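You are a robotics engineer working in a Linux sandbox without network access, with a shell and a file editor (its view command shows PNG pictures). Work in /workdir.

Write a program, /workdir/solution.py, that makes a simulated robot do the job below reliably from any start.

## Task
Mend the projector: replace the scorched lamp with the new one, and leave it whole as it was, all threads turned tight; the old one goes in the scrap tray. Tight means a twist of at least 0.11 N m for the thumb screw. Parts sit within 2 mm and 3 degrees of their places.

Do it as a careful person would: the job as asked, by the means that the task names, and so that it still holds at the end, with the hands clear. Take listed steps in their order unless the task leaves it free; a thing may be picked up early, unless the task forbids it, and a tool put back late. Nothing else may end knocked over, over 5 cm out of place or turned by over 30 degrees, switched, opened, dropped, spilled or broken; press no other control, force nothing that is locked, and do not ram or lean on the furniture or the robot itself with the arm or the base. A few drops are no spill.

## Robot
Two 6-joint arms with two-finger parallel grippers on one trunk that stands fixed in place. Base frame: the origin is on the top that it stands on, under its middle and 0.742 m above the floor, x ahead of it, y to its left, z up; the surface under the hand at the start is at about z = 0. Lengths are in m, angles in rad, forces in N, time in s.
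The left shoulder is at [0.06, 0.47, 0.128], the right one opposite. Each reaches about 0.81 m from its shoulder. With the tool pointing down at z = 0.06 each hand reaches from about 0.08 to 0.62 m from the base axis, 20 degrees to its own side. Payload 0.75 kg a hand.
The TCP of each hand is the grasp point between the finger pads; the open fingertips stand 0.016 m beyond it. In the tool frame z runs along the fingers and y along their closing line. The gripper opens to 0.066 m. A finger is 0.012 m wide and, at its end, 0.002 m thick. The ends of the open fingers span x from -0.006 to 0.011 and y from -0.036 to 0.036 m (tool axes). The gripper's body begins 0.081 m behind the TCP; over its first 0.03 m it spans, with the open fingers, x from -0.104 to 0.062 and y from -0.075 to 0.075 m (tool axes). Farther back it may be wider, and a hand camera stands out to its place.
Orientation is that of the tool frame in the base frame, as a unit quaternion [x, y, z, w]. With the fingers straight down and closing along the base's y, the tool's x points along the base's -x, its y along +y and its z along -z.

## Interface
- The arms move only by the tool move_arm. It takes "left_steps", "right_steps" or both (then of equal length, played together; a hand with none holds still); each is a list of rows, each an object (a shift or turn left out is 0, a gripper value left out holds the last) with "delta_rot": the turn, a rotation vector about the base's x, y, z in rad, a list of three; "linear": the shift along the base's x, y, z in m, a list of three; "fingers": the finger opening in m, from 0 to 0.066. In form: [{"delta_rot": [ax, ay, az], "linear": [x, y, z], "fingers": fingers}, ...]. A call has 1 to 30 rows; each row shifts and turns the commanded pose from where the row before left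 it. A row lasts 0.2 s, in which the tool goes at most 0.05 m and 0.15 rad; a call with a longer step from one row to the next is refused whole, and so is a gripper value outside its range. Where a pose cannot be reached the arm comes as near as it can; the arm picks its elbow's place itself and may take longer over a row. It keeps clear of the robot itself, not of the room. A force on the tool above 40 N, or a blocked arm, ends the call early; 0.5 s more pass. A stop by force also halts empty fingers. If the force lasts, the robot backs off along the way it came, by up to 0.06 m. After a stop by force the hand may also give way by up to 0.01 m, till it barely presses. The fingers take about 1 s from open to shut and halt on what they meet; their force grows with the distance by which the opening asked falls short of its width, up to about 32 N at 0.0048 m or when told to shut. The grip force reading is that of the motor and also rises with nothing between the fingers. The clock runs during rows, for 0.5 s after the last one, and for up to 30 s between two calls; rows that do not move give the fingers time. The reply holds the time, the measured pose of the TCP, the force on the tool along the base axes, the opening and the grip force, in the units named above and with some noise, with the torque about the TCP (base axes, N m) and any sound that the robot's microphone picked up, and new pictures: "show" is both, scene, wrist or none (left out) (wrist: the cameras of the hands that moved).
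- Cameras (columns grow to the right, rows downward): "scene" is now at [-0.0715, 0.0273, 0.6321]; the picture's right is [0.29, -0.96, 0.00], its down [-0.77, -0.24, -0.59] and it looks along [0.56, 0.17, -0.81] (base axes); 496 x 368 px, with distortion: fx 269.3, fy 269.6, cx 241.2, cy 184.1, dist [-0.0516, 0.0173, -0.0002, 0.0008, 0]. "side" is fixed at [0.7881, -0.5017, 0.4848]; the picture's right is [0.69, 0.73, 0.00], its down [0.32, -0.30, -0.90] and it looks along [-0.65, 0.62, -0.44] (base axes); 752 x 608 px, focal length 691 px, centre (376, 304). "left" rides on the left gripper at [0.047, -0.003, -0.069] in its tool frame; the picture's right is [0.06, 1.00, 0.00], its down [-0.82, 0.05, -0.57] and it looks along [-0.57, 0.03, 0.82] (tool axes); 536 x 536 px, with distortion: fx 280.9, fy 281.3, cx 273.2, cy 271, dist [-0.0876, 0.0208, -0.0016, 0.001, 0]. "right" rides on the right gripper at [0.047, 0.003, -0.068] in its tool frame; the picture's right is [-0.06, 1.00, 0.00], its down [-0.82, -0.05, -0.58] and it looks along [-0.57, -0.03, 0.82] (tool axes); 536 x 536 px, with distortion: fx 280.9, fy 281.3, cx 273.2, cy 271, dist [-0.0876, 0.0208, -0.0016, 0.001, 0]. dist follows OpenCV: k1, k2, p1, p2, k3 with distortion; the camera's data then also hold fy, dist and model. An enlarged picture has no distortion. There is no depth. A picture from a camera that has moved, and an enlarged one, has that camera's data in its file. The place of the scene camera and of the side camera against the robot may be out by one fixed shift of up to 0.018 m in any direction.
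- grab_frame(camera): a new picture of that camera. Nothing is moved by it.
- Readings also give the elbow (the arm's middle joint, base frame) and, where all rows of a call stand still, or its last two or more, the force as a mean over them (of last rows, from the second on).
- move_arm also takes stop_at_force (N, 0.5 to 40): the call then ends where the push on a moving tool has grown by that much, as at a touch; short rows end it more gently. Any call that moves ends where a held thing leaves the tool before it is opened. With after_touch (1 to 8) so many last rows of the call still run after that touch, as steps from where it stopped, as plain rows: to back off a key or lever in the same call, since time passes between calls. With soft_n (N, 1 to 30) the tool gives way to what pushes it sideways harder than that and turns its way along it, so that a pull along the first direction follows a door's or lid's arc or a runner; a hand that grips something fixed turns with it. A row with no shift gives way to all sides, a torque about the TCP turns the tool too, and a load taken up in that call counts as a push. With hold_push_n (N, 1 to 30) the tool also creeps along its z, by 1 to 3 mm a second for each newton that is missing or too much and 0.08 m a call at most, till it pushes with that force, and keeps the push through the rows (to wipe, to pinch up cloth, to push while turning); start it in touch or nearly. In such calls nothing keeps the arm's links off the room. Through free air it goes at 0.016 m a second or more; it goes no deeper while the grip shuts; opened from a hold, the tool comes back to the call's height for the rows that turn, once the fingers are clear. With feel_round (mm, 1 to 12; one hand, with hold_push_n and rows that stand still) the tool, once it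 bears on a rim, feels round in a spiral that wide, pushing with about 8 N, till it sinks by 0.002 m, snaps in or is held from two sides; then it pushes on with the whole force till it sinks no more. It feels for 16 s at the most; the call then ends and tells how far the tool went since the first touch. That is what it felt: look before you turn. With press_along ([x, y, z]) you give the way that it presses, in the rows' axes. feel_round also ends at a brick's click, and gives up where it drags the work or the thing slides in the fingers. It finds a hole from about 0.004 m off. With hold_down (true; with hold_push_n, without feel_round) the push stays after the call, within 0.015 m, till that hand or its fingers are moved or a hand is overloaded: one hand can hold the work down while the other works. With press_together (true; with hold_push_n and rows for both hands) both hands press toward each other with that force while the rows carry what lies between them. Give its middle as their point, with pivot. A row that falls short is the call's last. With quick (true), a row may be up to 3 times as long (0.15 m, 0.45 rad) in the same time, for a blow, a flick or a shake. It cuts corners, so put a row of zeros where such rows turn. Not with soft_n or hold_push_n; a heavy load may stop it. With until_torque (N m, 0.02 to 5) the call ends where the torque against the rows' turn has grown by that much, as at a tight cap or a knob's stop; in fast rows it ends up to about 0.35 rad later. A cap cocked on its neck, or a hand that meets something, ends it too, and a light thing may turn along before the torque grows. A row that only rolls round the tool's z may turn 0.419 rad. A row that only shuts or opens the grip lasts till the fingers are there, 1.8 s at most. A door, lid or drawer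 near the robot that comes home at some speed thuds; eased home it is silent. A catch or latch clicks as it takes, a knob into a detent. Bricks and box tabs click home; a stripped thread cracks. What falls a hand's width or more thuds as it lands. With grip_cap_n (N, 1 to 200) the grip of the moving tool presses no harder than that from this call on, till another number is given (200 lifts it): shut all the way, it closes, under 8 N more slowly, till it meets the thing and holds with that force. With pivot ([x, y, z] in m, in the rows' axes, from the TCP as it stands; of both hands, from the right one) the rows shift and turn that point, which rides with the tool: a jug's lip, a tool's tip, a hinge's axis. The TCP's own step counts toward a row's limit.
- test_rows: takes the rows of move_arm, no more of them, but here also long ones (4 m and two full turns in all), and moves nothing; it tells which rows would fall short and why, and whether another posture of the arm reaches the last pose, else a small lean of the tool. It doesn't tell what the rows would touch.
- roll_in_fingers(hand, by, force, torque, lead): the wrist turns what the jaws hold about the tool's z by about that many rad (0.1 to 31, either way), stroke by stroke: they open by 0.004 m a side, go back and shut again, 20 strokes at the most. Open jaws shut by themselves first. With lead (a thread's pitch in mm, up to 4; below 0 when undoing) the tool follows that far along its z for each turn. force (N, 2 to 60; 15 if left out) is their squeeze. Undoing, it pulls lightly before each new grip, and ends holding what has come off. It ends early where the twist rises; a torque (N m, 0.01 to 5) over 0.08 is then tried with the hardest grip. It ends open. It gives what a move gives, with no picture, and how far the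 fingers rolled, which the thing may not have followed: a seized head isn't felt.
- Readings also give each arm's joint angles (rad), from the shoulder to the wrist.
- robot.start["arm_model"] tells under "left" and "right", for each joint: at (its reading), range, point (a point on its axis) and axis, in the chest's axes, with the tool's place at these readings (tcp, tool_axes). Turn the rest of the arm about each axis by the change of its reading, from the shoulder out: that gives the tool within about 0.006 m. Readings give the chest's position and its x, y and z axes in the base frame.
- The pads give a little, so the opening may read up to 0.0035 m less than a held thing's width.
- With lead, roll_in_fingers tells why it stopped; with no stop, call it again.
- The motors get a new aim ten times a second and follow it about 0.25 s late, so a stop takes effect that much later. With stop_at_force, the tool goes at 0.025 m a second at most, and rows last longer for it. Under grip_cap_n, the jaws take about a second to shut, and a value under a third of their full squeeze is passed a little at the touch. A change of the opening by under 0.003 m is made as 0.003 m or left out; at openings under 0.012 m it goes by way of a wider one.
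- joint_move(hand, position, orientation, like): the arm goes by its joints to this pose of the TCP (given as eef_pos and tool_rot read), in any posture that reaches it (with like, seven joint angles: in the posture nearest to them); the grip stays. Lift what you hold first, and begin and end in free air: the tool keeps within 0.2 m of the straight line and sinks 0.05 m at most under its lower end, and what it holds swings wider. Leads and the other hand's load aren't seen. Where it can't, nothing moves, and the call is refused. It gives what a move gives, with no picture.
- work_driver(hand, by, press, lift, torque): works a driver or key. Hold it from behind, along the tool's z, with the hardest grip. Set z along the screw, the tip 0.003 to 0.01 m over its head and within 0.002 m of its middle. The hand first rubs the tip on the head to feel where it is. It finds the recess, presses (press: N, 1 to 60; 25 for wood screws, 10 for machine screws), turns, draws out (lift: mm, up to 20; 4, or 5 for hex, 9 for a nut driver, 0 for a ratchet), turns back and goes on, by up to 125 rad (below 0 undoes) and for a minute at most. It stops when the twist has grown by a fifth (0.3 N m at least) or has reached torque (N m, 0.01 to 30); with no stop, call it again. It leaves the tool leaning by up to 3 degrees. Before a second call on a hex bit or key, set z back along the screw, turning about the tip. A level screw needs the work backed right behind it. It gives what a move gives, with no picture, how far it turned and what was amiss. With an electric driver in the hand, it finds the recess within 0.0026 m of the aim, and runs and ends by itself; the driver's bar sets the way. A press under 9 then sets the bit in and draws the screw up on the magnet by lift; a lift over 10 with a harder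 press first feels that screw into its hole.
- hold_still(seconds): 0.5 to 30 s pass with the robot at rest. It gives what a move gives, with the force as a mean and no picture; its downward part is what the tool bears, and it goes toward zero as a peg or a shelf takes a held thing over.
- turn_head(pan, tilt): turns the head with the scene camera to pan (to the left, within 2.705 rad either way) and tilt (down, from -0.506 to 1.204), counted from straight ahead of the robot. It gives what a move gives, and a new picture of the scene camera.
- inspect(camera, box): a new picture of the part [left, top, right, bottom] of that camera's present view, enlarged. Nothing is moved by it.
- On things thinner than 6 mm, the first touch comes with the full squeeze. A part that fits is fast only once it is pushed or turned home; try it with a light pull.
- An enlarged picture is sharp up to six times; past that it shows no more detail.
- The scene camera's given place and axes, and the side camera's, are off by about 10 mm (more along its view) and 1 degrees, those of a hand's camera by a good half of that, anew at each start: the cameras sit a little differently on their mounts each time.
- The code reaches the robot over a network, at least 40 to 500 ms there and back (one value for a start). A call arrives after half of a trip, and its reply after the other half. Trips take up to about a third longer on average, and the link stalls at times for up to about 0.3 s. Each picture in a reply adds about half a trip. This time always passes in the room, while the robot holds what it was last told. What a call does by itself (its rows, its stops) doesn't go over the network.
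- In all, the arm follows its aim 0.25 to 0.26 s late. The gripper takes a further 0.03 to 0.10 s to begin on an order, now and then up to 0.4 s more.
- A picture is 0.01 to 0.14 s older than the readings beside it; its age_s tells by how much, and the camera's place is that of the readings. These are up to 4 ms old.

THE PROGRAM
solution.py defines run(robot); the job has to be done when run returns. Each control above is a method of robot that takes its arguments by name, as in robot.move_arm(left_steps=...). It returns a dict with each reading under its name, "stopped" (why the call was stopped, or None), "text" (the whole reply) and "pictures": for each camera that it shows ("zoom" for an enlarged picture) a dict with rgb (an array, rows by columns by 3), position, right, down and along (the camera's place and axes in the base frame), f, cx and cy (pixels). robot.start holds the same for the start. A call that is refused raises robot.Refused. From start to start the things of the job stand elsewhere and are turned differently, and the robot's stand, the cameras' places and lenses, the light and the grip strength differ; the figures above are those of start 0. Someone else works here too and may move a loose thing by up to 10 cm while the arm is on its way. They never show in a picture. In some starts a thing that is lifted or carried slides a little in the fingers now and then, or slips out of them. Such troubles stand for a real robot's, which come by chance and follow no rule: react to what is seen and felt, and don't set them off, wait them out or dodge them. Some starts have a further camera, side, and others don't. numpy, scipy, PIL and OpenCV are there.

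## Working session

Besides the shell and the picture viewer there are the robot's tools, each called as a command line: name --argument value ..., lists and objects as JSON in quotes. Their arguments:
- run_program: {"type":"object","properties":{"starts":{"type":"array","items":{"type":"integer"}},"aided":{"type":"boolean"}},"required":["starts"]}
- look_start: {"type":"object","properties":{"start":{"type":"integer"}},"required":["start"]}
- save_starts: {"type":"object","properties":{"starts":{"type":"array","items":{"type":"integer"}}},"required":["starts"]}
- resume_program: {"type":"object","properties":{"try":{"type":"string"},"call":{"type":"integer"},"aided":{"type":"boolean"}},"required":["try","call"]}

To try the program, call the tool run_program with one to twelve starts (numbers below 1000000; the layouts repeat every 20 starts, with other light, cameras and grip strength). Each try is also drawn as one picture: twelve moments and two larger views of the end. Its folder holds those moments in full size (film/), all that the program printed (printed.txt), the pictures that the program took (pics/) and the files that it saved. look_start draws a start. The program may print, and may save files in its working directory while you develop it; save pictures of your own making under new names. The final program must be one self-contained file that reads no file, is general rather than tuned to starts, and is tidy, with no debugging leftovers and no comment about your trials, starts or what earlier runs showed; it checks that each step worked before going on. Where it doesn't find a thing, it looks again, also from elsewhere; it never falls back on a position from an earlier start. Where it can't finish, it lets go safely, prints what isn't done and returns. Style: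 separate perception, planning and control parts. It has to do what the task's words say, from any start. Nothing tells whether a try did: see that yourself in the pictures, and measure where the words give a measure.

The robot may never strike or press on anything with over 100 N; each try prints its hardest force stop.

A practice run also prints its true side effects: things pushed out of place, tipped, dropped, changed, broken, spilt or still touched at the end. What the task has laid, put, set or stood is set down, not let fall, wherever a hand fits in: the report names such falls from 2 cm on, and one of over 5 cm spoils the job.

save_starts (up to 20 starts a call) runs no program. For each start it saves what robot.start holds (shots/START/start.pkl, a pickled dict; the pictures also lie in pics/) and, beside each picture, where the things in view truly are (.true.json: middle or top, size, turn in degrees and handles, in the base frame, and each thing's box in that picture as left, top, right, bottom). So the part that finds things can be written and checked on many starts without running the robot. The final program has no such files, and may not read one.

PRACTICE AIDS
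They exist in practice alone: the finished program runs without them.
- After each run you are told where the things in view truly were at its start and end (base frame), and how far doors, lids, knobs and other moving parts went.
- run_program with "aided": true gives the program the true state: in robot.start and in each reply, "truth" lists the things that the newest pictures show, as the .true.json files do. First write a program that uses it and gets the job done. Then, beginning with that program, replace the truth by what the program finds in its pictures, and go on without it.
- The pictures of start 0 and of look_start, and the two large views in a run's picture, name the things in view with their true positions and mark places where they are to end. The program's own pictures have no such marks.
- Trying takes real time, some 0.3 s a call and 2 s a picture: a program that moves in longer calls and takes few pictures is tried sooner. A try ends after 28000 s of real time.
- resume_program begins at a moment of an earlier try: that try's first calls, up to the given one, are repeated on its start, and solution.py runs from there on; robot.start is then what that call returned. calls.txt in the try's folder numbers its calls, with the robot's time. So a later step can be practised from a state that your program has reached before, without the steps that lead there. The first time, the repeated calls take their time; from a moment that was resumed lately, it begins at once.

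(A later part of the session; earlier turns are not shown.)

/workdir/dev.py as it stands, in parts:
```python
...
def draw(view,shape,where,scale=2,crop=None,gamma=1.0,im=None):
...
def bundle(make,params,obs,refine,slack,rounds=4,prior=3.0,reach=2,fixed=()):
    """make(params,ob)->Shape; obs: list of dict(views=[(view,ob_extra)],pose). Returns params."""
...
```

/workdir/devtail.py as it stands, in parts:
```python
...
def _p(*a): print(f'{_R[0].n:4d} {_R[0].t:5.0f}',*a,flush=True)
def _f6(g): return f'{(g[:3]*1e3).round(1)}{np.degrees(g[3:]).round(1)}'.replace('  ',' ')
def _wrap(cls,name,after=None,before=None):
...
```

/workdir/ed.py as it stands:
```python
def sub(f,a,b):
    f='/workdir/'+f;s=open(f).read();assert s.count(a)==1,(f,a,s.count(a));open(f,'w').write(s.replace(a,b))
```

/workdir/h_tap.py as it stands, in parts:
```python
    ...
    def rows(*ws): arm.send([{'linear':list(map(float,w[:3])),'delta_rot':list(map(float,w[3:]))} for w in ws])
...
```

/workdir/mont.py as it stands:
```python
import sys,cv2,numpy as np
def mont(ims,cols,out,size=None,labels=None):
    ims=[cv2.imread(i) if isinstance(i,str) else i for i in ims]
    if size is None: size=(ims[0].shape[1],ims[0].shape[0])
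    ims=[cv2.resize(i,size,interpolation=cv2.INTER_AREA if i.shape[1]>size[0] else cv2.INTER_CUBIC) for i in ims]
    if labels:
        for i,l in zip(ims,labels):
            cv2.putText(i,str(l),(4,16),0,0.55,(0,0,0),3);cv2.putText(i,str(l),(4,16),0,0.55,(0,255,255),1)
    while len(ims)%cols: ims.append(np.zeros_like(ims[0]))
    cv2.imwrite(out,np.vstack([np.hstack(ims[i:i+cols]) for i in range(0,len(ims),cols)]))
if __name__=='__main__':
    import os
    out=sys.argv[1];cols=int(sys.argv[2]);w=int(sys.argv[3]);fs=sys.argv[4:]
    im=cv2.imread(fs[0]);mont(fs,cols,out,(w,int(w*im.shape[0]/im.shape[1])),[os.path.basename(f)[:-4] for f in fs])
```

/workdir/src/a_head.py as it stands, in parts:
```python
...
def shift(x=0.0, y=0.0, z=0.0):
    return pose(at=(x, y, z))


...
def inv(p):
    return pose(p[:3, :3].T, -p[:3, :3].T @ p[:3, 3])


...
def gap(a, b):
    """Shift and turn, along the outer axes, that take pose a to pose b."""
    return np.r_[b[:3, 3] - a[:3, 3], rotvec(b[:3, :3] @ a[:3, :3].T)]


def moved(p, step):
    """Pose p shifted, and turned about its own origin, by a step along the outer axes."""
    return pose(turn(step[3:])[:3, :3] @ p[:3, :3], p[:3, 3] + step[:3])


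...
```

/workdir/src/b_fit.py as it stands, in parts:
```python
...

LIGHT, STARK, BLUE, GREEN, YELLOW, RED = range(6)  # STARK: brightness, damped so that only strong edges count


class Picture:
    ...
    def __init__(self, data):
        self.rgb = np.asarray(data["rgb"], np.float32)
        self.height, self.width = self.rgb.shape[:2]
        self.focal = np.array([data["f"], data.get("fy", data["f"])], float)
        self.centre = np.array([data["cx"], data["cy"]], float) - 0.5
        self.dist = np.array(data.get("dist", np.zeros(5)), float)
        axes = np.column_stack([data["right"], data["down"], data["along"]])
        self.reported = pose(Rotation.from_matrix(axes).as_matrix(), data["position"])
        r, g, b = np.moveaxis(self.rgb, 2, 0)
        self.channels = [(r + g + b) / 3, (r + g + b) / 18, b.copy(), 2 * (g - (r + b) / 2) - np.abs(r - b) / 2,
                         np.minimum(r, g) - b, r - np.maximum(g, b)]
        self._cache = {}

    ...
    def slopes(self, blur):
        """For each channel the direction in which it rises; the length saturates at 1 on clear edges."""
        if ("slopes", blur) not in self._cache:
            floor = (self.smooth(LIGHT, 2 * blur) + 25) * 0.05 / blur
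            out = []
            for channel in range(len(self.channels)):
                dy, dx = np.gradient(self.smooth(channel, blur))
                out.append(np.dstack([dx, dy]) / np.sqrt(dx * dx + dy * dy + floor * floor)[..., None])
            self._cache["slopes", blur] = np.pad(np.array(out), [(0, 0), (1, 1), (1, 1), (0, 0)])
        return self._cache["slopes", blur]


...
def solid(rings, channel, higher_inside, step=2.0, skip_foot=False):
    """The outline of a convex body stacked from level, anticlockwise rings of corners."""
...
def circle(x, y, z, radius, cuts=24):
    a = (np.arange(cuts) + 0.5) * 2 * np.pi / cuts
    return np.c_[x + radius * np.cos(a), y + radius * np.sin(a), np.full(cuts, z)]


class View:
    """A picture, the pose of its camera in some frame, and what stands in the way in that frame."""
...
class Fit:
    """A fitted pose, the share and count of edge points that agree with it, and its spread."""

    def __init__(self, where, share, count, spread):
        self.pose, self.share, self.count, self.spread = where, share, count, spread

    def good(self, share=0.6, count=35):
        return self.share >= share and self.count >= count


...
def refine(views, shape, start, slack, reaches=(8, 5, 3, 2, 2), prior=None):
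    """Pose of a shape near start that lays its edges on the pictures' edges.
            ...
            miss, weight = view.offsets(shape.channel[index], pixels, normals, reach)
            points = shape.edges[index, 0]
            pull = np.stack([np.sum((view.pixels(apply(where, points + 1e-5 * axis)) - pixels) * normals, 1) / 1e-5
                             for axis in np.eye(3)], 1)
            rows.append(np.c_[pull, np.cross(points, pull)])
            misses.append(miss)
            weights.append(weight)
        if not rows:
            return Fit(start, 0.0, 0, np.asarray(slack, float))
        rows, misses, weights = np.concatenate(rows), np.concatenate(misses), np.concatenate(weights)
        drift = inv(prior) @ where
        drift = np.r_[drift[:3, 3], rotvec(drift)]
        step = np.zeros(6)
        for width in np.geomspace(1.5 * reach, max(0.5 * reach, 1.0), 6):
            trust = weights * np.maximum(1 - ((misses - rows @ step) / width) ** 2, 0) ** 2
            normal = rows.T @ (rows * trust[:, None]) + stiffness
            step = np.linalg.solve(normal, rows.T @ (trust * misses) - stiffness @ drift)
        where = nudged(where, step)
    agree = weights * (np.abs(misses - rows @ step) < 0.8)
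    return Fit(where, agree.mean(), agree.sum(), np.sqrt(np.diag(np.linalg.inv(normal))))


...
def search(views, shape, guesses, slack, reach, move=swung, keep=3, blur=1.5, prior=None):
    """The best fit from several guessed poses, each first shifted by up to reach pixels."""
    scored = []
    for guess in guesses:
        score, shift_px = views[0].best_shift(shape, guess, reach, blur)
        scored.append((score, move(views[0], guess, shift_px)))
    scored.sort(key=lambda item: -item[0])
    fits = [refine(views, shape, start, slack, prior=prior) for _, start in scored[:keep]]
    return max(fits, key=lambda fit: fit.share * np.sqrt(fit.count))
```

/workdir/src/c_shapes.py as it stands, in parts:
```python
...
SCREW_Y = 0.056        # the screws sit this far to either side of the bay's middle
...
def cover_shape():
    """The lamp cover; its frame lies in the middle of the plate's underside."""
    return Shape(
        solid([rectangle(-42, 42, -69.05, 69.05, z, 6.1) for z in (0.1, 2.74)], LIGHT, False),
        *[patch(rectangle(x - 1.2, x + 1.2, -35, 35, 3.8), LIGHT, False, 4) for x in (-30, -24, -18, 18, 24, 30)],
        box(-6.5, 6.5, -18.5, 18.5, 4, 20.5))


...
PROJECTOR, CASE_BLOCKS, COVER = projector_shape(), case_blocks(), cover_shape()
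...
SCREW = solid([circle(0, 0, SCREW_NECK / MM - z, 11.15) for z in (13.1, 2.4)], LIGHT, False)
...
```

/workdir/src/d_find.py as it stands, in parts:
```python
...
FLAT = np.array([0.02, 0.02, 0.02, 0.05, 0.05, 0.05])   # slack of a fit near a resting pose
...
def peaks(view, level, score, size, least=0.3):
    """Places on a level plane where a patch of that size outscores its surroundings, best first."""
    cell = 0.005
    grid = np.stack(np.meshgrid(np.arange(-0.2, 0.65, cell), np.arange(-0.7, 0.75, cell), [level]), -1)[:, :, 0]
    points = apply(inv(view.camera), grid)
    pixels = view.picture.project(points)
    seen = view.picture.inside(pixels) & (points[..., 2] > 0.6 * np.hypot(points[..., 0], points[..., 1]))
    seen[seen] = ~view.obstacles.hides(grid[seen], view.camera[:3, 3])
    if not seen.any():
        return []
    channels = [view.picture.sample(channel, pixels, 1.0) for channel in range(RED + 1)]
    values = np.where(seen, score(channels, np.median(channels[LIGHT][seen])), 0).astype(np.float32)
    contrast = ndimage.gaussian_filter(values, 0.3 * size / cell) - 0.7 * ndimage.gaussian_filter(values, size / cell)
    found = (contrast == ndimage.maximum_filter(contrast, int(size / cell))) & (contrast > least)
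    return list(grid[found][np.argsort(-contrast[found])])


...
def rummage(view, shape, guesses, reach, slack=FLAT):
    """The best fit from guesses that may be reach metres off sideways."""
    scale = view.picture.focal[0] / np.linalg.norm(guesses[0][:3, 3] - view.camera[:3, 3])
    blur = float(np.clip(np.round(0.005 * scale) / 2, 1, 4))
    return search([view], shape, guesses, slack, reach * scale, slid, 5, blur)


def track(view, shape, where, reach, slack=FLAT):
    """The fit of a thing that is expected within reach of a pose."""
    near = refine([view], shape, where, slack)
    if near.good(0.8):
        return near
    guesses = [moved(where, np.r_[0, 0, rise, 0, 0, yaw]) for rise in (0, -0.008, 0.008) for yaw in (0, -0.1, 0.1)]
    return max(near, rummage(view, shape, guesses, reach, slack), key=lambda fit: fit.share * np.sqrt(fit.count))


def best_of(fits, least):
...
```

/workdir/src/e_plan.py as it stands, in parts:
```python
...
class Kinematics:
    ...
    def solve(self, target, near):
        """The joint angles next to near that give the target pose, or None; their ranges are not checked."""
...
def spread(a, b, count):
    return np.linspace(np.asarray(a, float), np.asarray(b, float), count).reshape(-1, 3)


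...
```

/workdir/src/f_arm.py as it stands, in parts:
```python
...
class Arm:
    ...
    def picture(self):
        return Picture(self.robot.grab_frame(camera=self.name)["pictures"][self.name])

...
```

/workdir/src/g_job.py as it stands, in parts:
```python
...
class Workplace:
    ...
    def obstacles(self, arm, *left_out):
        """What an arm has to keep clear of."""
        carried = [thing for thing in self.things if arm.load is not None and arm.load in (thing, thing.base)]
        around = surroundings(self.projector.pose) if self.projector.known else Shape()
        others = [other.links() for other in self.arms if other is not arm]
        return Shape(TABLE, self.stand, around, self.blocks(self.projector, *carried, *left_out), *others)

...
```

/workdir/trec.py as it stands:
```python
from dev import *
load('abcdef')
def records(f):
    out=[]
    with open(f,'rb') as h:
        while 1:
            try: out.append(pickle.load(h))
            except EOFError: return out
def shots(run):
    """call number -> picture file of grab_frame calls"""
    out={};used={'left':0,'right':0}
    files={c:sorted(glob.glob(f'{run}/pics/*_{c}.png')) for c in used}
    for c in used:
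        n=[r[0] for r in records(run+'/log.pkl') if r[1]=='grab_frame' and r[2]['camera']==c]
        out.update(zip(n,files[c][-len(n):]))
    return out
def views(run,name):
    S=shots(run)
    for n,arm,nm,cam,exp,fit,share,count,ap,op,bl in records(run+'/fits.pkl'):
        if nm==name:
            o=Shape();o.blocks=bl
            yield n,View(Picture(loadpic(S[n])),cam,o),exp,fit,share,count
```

View /workdir/v/m.png

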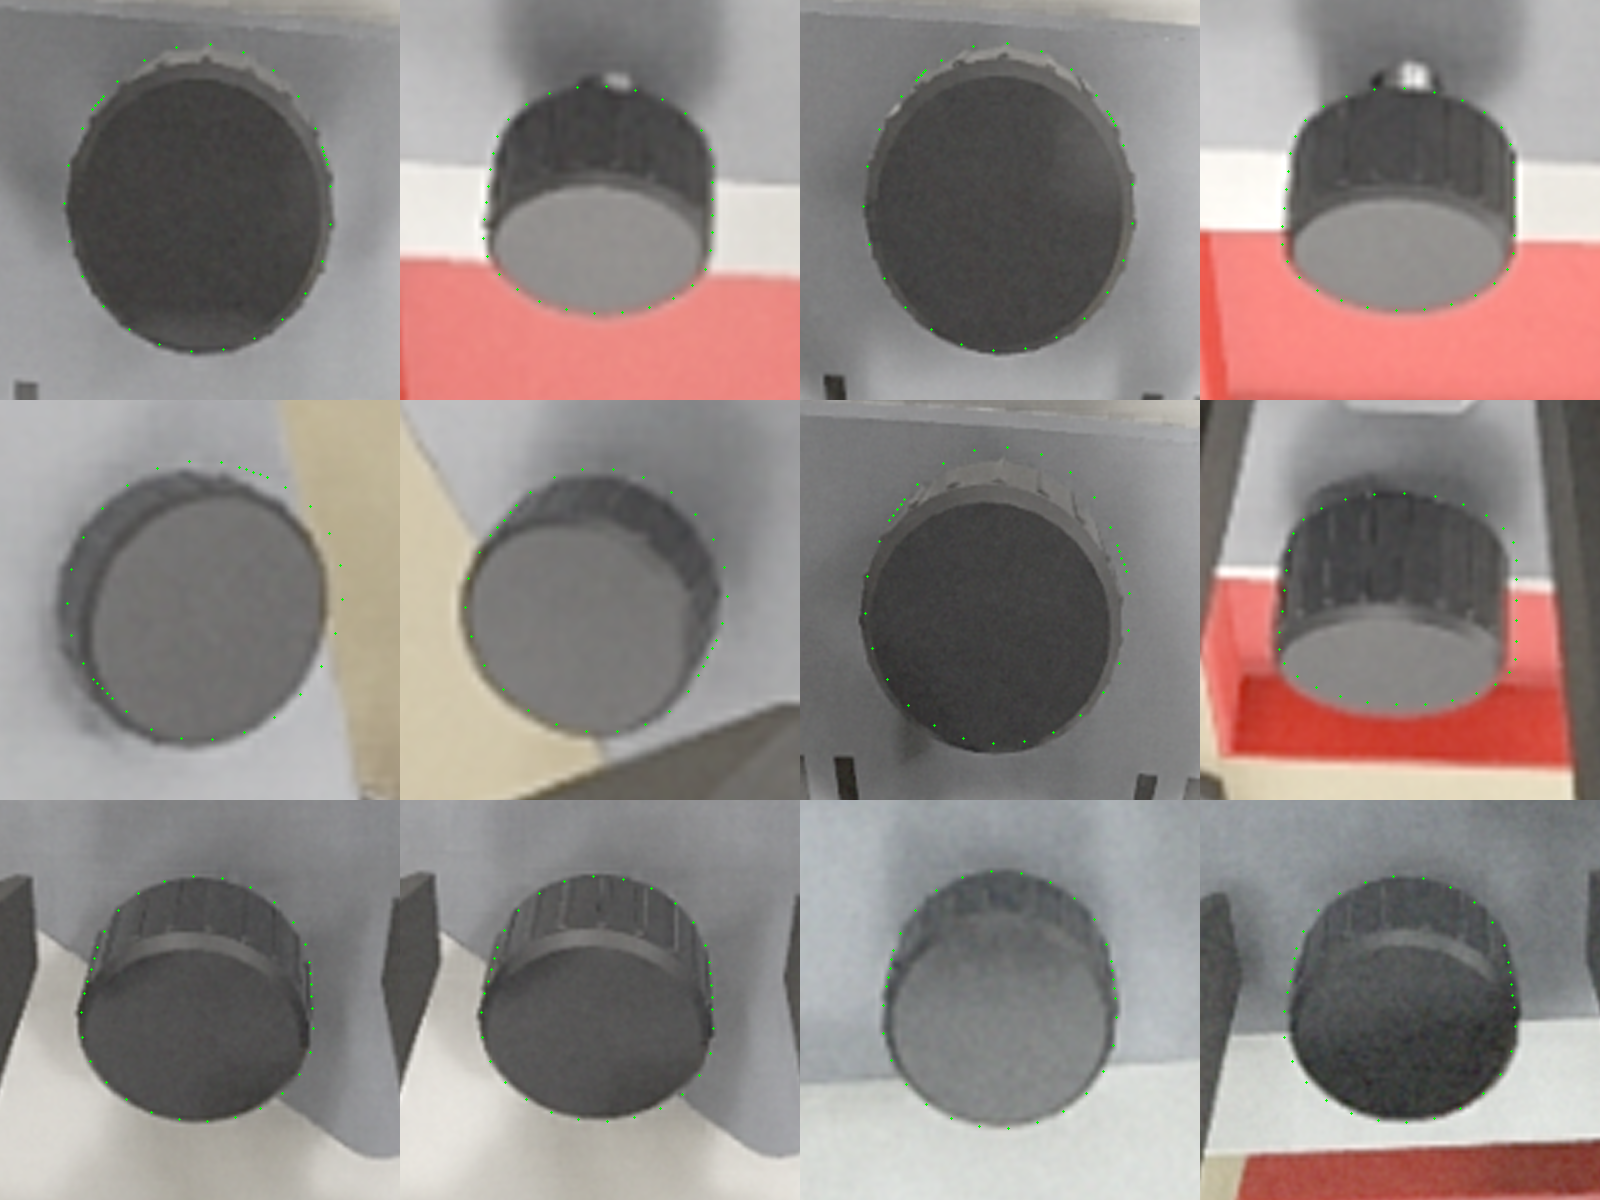

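```bash
cd /workdir && cat > tscrew.py <<'E'
from trec import *
def make(p,extra=None):
    return solid([circle(0,0,z,r,32) for z,r in((23-p['h'],p['r']-p['cb']),(23-p['h']+1,p['r']),(23-p['c'],p['r']),(23,p['r']-p['cr']))],LIGHT,False,2.5)
obs=[]
for r,lim in(('runs/024_start3',(5,96,103,186)),('runs/021_start0',(105,185,192,278))):
    for n,v,e,f,s,c in views(r,'projector'):
        if lim[0]+3<n<lim[1] or lim[2]<n<lim[3]:
            side=1 if n<lim[1] else -1;v=View(v.picture,v.camera)
            g=search([v],SCREW,[f@shift(0,side*SCREW_Y,z) for z in(-.002,.0005,.003)],[.0003,.0003,.004,.01,.01,.001],0)
            obs.append(dict(views=[(v,0)],pose=g.pose,base=f@shift(0,side*SCREW_Y),n=n,z0=(inv(f)@g.pose)[2,3],slack=[.001,.001,.004,.002,.002,.001],s0=g.share))
    for n,v,e,f,s,c in views(r,'cover'):
        if n in(192,196,198,261,266,273,283):
            for side in(1,-1):
                v=View(v.picture,v.camera);g=search([v],SCREW,[f@shift(0,side*SCREW_Y,.0025 if n<200 else -.002)],[.001,.001,.0003,.002,.002,.001],0)
                if '024' in r: obs.append(dict(views=[(v,0)],pose=g.pose,base=f@shift(0,side*SCREW_Y),n=n,z0=(inv(f)@g.pose)[2,3],slack=[.001,.001,.0005,.002,.002,.001],s0=g.share))
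p=dict(h=12.5,r=10.8,c=1.2,cr=1.2,cb=.3)
for o in obs: o['pose']=o['pose']@shift(z=-.0008)
for k in range(3): p=bundle(make,p,obs,refine,None,4,reach=3 if k==0 else 2)
S=make(p)
for o in obs:
    g=refine([o['views'][0][0]],S,o['pose'],o['slack'],(2,2));print(o['n'],round(o['z0']*1e3+23,1),((inv(o['base'])@g.pose)[:3,3]*1e3+[0,0,23]).round(1),round(o['s0'],2),round(g.share,2),int(g.count))
E
python3 tscrew.py
```

```text
rms 0.288 h=12.74(0.13) r=11.17(0.01) c=2.10(0.11) cr=2.25(0.19) cb=0.20(0.03)
rms 0.235 h=12.61(0.13) r=11.17(0.01) c=1.95(0.11) cr=2.12(0.19) cb=0.22(0.03)
rms 0.232 h=12.52(0.13) r=11.16(0.01) c=1.84(0.11) cr=1.99(0.19) cb=0.23(0.03)
11 20.7 [ 0.2  0.  20.1] 0.94 0.98 41
14 20.7 [ 0.2 -0.1 20.2] 0.91 0.95 40
27 21.5 [ 0.3 -0.1 21. ] 0.91 1.0 42
36 22.2 [ 0.3 -0.1 21.8] 0.85 0.9 38
44 22.9 [ 0.3 -0.1 22.5] 1.0 0.98 41
55 23.6 [ 0.3 -0.1 23.2] 0.88 0.93 39
64 24.4 [ 0.3 -0.1 24. ] 0.88 0.95 40
74 25.0 [ 0.2  0.  24.5] 0.91 0.93 39
86 25.6 [ 0.3  0.  25.1] 0.91 0.95 40
95 25.3 [ 0.4 -0.3 25. ] 0.85 0.98 41
104 20.9 [ 0.1  0.2 20.5] 1.0 1.0 42
107 20.6 [ 0.1  0.1 20.1] 1.0 1.0 42
116 21.5 [ 0.3 -0.1 20.9] 1.0 1.0 42
127 22.3 [ 0.3 -0.1 21.5] 0.97 0.96 40
138 23.0 [ 0.3  0.  22.4] 1.0 0.95 40
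147 23.6 [ 0.2  0.1 23. ] 0.97 1.0 42
159 24.3 [ 0.3  0.  23.8] 1.0 1.0 42
167 25.1 [ 0.3 -0.  24.4] 1.0 1.0 42
176 25.4 [ 0.4  0.1 24.8] 1.0 1.0 42
185 25.4 [ 0.3  0.2 24.9] 0.94 1.0 42
192 25.5 [ 0.2 -0.5 23.9] 0.82 0.8 32
192 25.5 [ 0.2  0.1 25.1] 0.97 0.98 43
196 25.4 [ 0.2 -0.7 23.7] 0.74 0.8 32
196 25.5 [ 0.1  0.2 25. ] 0.97 0.98 43
198 25.5 [ 0.1 -0.6 24.3] 0.74 0.8 32
198 25.6 [ 0.1  0.2 24.9] 0.97 0.98 43
261 21.0 [-0.5 -1.3 19.9] 0.62 0.62 25
261 21.1 [-0.7 -0.3 20.4] 0.68 0.64 28
266 21.0 [ 0.1 -1.3 20. ] 0.57 0.6 23
266 21.1 [ 0.1 -0.7 20.4] 0.6 0.58 25
273 20.9 [ 0.  -1.4 19.8] 0.6 0.57 23
273 21.1 [ 0.1 -0.1 20.6] 0.65 0.57 25
283 21.0 [ 0.3 -1.2 20. ] 0.65 0.67 26
283 21.1 [ 0.6 -0.1 20.7] 0.59 0.56 24
110 20.6 [ 0.1  0.  19.9] 1.0 1.0 42
117 21.6 [ 0.1 -0.1 21.1] 0.82 0.84 35
126 22.3 [ 0.1 -0.1 21.9] 0.85 0.9 37
137 23.0 [ 0.1 -0.1 22.5] 0.82 0.9 38
147 23.7 [ 0.1 -0.1 23.3] 0.79 0.88 37
158 24.3 [ 0.1 -0.1 23.9] 0.88 0.86 36
166 25.1 [ 0.1 -0.1 24.7] 0.85 0.93 39
174 25.4 [ 0.2 -0.2 25. ] 0.85 0.94 39
184 25.4 [ 0.3  0.2 25. ] 0.85 0.88 37
193 21.0 [ 0.2  0.3 20.8] 1.0 1.0 42
200 20.9 [ 0.2  0.1 20.4] 1.0 1.0 42
207 21.6 [ 0.2  0.5 21.4] 0.85 0.95 40
220 22.3 [ 0.2  0.4 22.1] 0.94 1.0 42
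229 23.1 [ 0.2  0.5 22.9] 0.94 1.0 42
239 23.8 [ 0.2  0.6 23.7] 0.87 0.9 37
249 24.4 [ 0.2  0.5 24.2] 0.9 0.89 37
260 25.1 [ 0.1  0.4 24.8] 0.81 0.85 35
268 25.9 [ 0.2  0.2 25.6] 0.96 0.97 40
277 25.5 [ 0.3  0.6 25.4] 0.91 0.97 40
```

```bash
cd /workdir && python3 - <<'E'
from ed import sub
sub('src/b_fit.py','''LIGHT, STARK, BLUE, GREEN, YELLOW, RED = range(6)  # STARK: brightness, damped so that only strong edges count
''','''# Channels of a picture. STARK is the brightness, damped so that only strong edges count.
LIGHT, STARK, BLUE, GREEN, YELLOW, RED, WARM = CHANNELS = range(7)
''')
sub('src/b_fit.py','''np.minimum(r, g) - b, r - np.maximum(g, b)]''','''np.minimum(r, g) - b, r - np.maximum(g, b), 2 * r - b]''')
sub('src/b_fit.py','for channel in range(len(self.channels)):','for channel in CHANNELS:')
sub('src/d_find.py','for channel in range(RED + 1)]','for channel in CHANNELS]')
sub('src/b_fit.py','''    """A fitted pose, the share and count of edge points that agree with it, and its spread."""

    def __init__(self, where, share, count, spread):
        self.pose, self.share, self.count, self.spread = where, share, count, spread
''','''    """A fitted pose, with the share and count of edge points that agree with it.

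    firmness is that share again, among the points that pin the pose down in its least confirmed direction.
    """

    def __init__(self, where, share=0.0, count=0.0, firmness=0.0):
        self.pose, self.share, self.count, self.firmness = where, share, count, firmness
        self.merit = share * np.sqrt(count)
''')
sub('src/b_fit.py','return Fit(start, 0.0, 0, np.asarray(slack, float))','return Fit(start)')
sub('src/b_fit.py','''    return Fit(where, agree.mean(), agree.sum(), np.sqrt(np.diag(np.linalg.inv(normal))))
''','''    confirmed = np.linalg.solve(rows.T @ rows + stiffness, rows.T @ (rows * agree[:, None]) + stiffness)
    return Fit(where, agree.mean(), agree.sum(), np.linalg.eigvals(confirmed).real.min())
''')
sub('src/b_fit.py','key=lambda fit: fit.share * np.sqrt(fit.count))','key=lambda fit: fit.merit)')
sub('src/d_find.py','''    near = refine([view], shape, where, slack)
    if near.good(0.8):
        return near
    guesses = [moved(where, np.r_[0, 0, rise, 0, 0, yaw]) for rise in (0, -0.008, 0.008) for yaw in (0, -0.1, 0.1)]
    return max(near, rummage(view, shape, guesses, reach, slack), key=lambda fit: fit.share * np.sqrt(fit.count))
''','''    near = refine([view], shape, where, slack)
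    if near.good(0.8) and near.firmness > 0.5:
        return near
    guesses = [moved(where, np.r_[0, 0, rise, 0, 0, yaw]) for rise in (0, -0.006, 0.006) for yaw in (0, -0.08, 0.08)]
    far = rummage(view, shape, guesses, reach)
    return far if far.merit > 1.1 * near.merit else near
''')
sub('src/c_shapes.py','for z in (0.1, 2.74)], LIGHT, False)','for z in (0.1, 2.74)], WARM, False)')
E
cat > tcov.py <<'E'
from trec import *
def f6(g): return f'{(g[:3]*1e3).round(1)}{np.degrees(g[3:]).round(1)}'.replace('  ',' ')
ims=[]
for run in('runs/024_start3','runs/021_start0'):
  for n,v,exp,fit,share,count in views(run,'cover'):
    if n>235 and '024' in run: continue
    if n in(219,221): v.obstacles.blocks=[b for b in v.obstacles.blocks if len(b)!=6]
    a=refine([v],COVER,exp,FLAT);b=track(v,COVER,exp,.02)
    print(n,f'{share:.2f}/{count:.0f} near {a.share:.2f}/{a.count:.0f}/{a.firmness:.2f} track {b.share:.2f}/{b.count:.0f}/{b.firmness:.2f}',f6(gap(fit,b.pose)))
    if n in(213,215,217,221,299,393): ims.append(draw(v,COVER,b.pose,1))
cv2.imwrite('v/m.png',np.vstack([np.hstack(ims[:3]),np.hstack(ims[3:6])]))
E
python3 tcov.py; python3 mont.py v/m2.png 3 536 runs/021_start0/fit_00{13,17,30,39,49,85}_newlamp.jpg runs/021_start0/fit_031{2,9}_oldlamp.jpg runs/021_start0/fit_0389_newlamp.jpg
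```

```text
8 1.00/371 near 1.00/371/1.00 track 1.00/371/1.00 [ 0. -0. -0.][-0. 0. -0.]
101 1.00/376 near 1.00/376/0.98 track 1.00/376/0.98 [ 0. -0. -0.][ 0. -0. 0.]
189 1.00/395 near 1.00/395/0.98 track 1.00/395/0.98 [-0. -0. -0.][0. 0. 0.]
192 1.00/260 near 1.00/260/1.00 track 1.00/260/1.00 [-0. -0. -0.][-0. 0. 0.]
196 1.00/247 near 1.00/247/1.00 track 1.00/247/1.00 [ 0. -0. -0.][-0. 0. 0.]
198 1.00/214 near 1.00/214/1.00 track 1.00/214/1.00 [-0. -0. -0.][-0. -0. 0.]
206 0.83/162 near 0.89/174/0.48 track 0.89/174/0.48 [0.1 0.1 0. ][ 0.  0.1 -0.1]
213 0.82/235 near 0.84/240/0.36 track 0.84/240/0.36 [ 0. -0. -0.][0. 0. 0.]
215 0.87/346 near 0.96/381/0.78 track 0.96/381/0.78 [ 0. 0. -0.][ 0. -0. 0.]
217 0.82/245 near 0.87/259/0.39 track 0.87/259/0.39 [ 0.  0. -0.3][ 0.5 -0.2 -0. ]
219 0.62/82 near 0.34/86/0.02 track 0.86/243/0.38 [2.6 2.8 0.3][-1.8 1.6 0.5]
221 0.70/156 near 0.73/178/0.05 track 0.89/224/0.38 [-2.5 -2.5 -0.1][ 0. 0. -0.]
227 0.95/164 near 0.95/163/0.85 track 0.95/163/0.85 [-0. -0.  0.1][-0. -0.3 0. ]
229 0.88/158 near 0.91/162/0.60 track 0.91/162/0.60 [-0. -0. 0.][-0. 0. -0.]
231 0.87/156 near 0.90/161/0.58 track 0.90/161/0.58 [ 0. -0.  0.1][-0.1 -0.  0. ]
234 0.87/156 near 0.90/162/0.59 track 0.90/162/0.59 [ 0. -0.  0.1][-0.1 -0.1 0. ]
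103 1.00/377 near 1.00/377/1.00 track 1.00/377/1.00 [ 0. 0. -0.][ 0. 0. -0.]
190 1.00/307 near 1.00/307/1.00 track 1.00/307/1.00 [ 0. 0. -0.][-0. 0. -0.]
281 1.00/366 near 1.00/366/0.95 track 1.00/366/0.95 [ 0. 0. -0.][ 0. 0. -0.]
284 1.00/256 near 1.00/256/1.00 track 1.00/256/1.00 [ 0. -0. -0.][-0. 0. 0.]
286 1.00/240 near 1.00/240/1.00 track 1.00/240/1.00 [ 0. -0. -0.][-0. 0. 0.]
288 1.00/217 near 1.00/217/1.00 track 1.00/217/1.00 [ 0. -0. -0.][-0. 0. 0.]
299 0.99/163 near 1.00/165/1.00 track 1.00/165/1.00 [ 0. -0. -0.][ 0. -0. 0.]
307 0.94/238 near 0.98/249/0.91 track 0.98/249/0.91 [ 0. 0. -0.][0. 0. 0.]
391 0.88/338 near 0.95/363/0.80 track 0.95/363/0.80 [0. 0. 0.][ 0.1 0. -0. ]
393 0.93/246 near 0.99/260/0.94 track 0.99/260/0.94 [-0. -0. -0.][ 0. -0. 0.]
395 0.95/236 near 0.99/245/0.94 track 0.99/245/0.94 [-0. -0. -0.][ 0. -0. 0.]
397 0.96/207 near 0.99/213/0.95 track 0.99/213/0.95 [ 0. 0. -0.][0. 0. 0.]
403 0.84/135 near 0.94/151/0.74 track 0.94/151/0.74 [-0. -0. -0.][ 0.1 0. -0. ]
410 0.90/145 near 0.99/160/0.85 track 0.99/160/0.85 [-0. -0. 0.][-0. -0.1 -0. ]
413 0.91/146 near 0.99/160/0.85 track 0.99/160/0.85 [-0. -0. 0.][-0.1 -0.1 0. ]
423 0.99/269 near 0.99/269/0.79 track 0.99/269/0.79 [ 0. -0. -0.][-0. 0. -0.]
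426 1.00/379 near 1.00/379/1.00 track 1.00/379/1.00 [ 0. 0. -0.][-0. 0. 0.]
435 1.00/374 near 1.00/374/1.00 track 1.00/374/1.00 [ 0. 0. -0.][-0. 0. -0.]
444 1.00/373 near 1.00/373/1.00 track 1.00/373/1.00 [ 0. 0. -0.][-0. 0. 0.]
453 1.00/375 near 1.00/375/1.00 track 1.00/375/1.00 [ 0. 0. -0.][ 0. 0. -0.]
```

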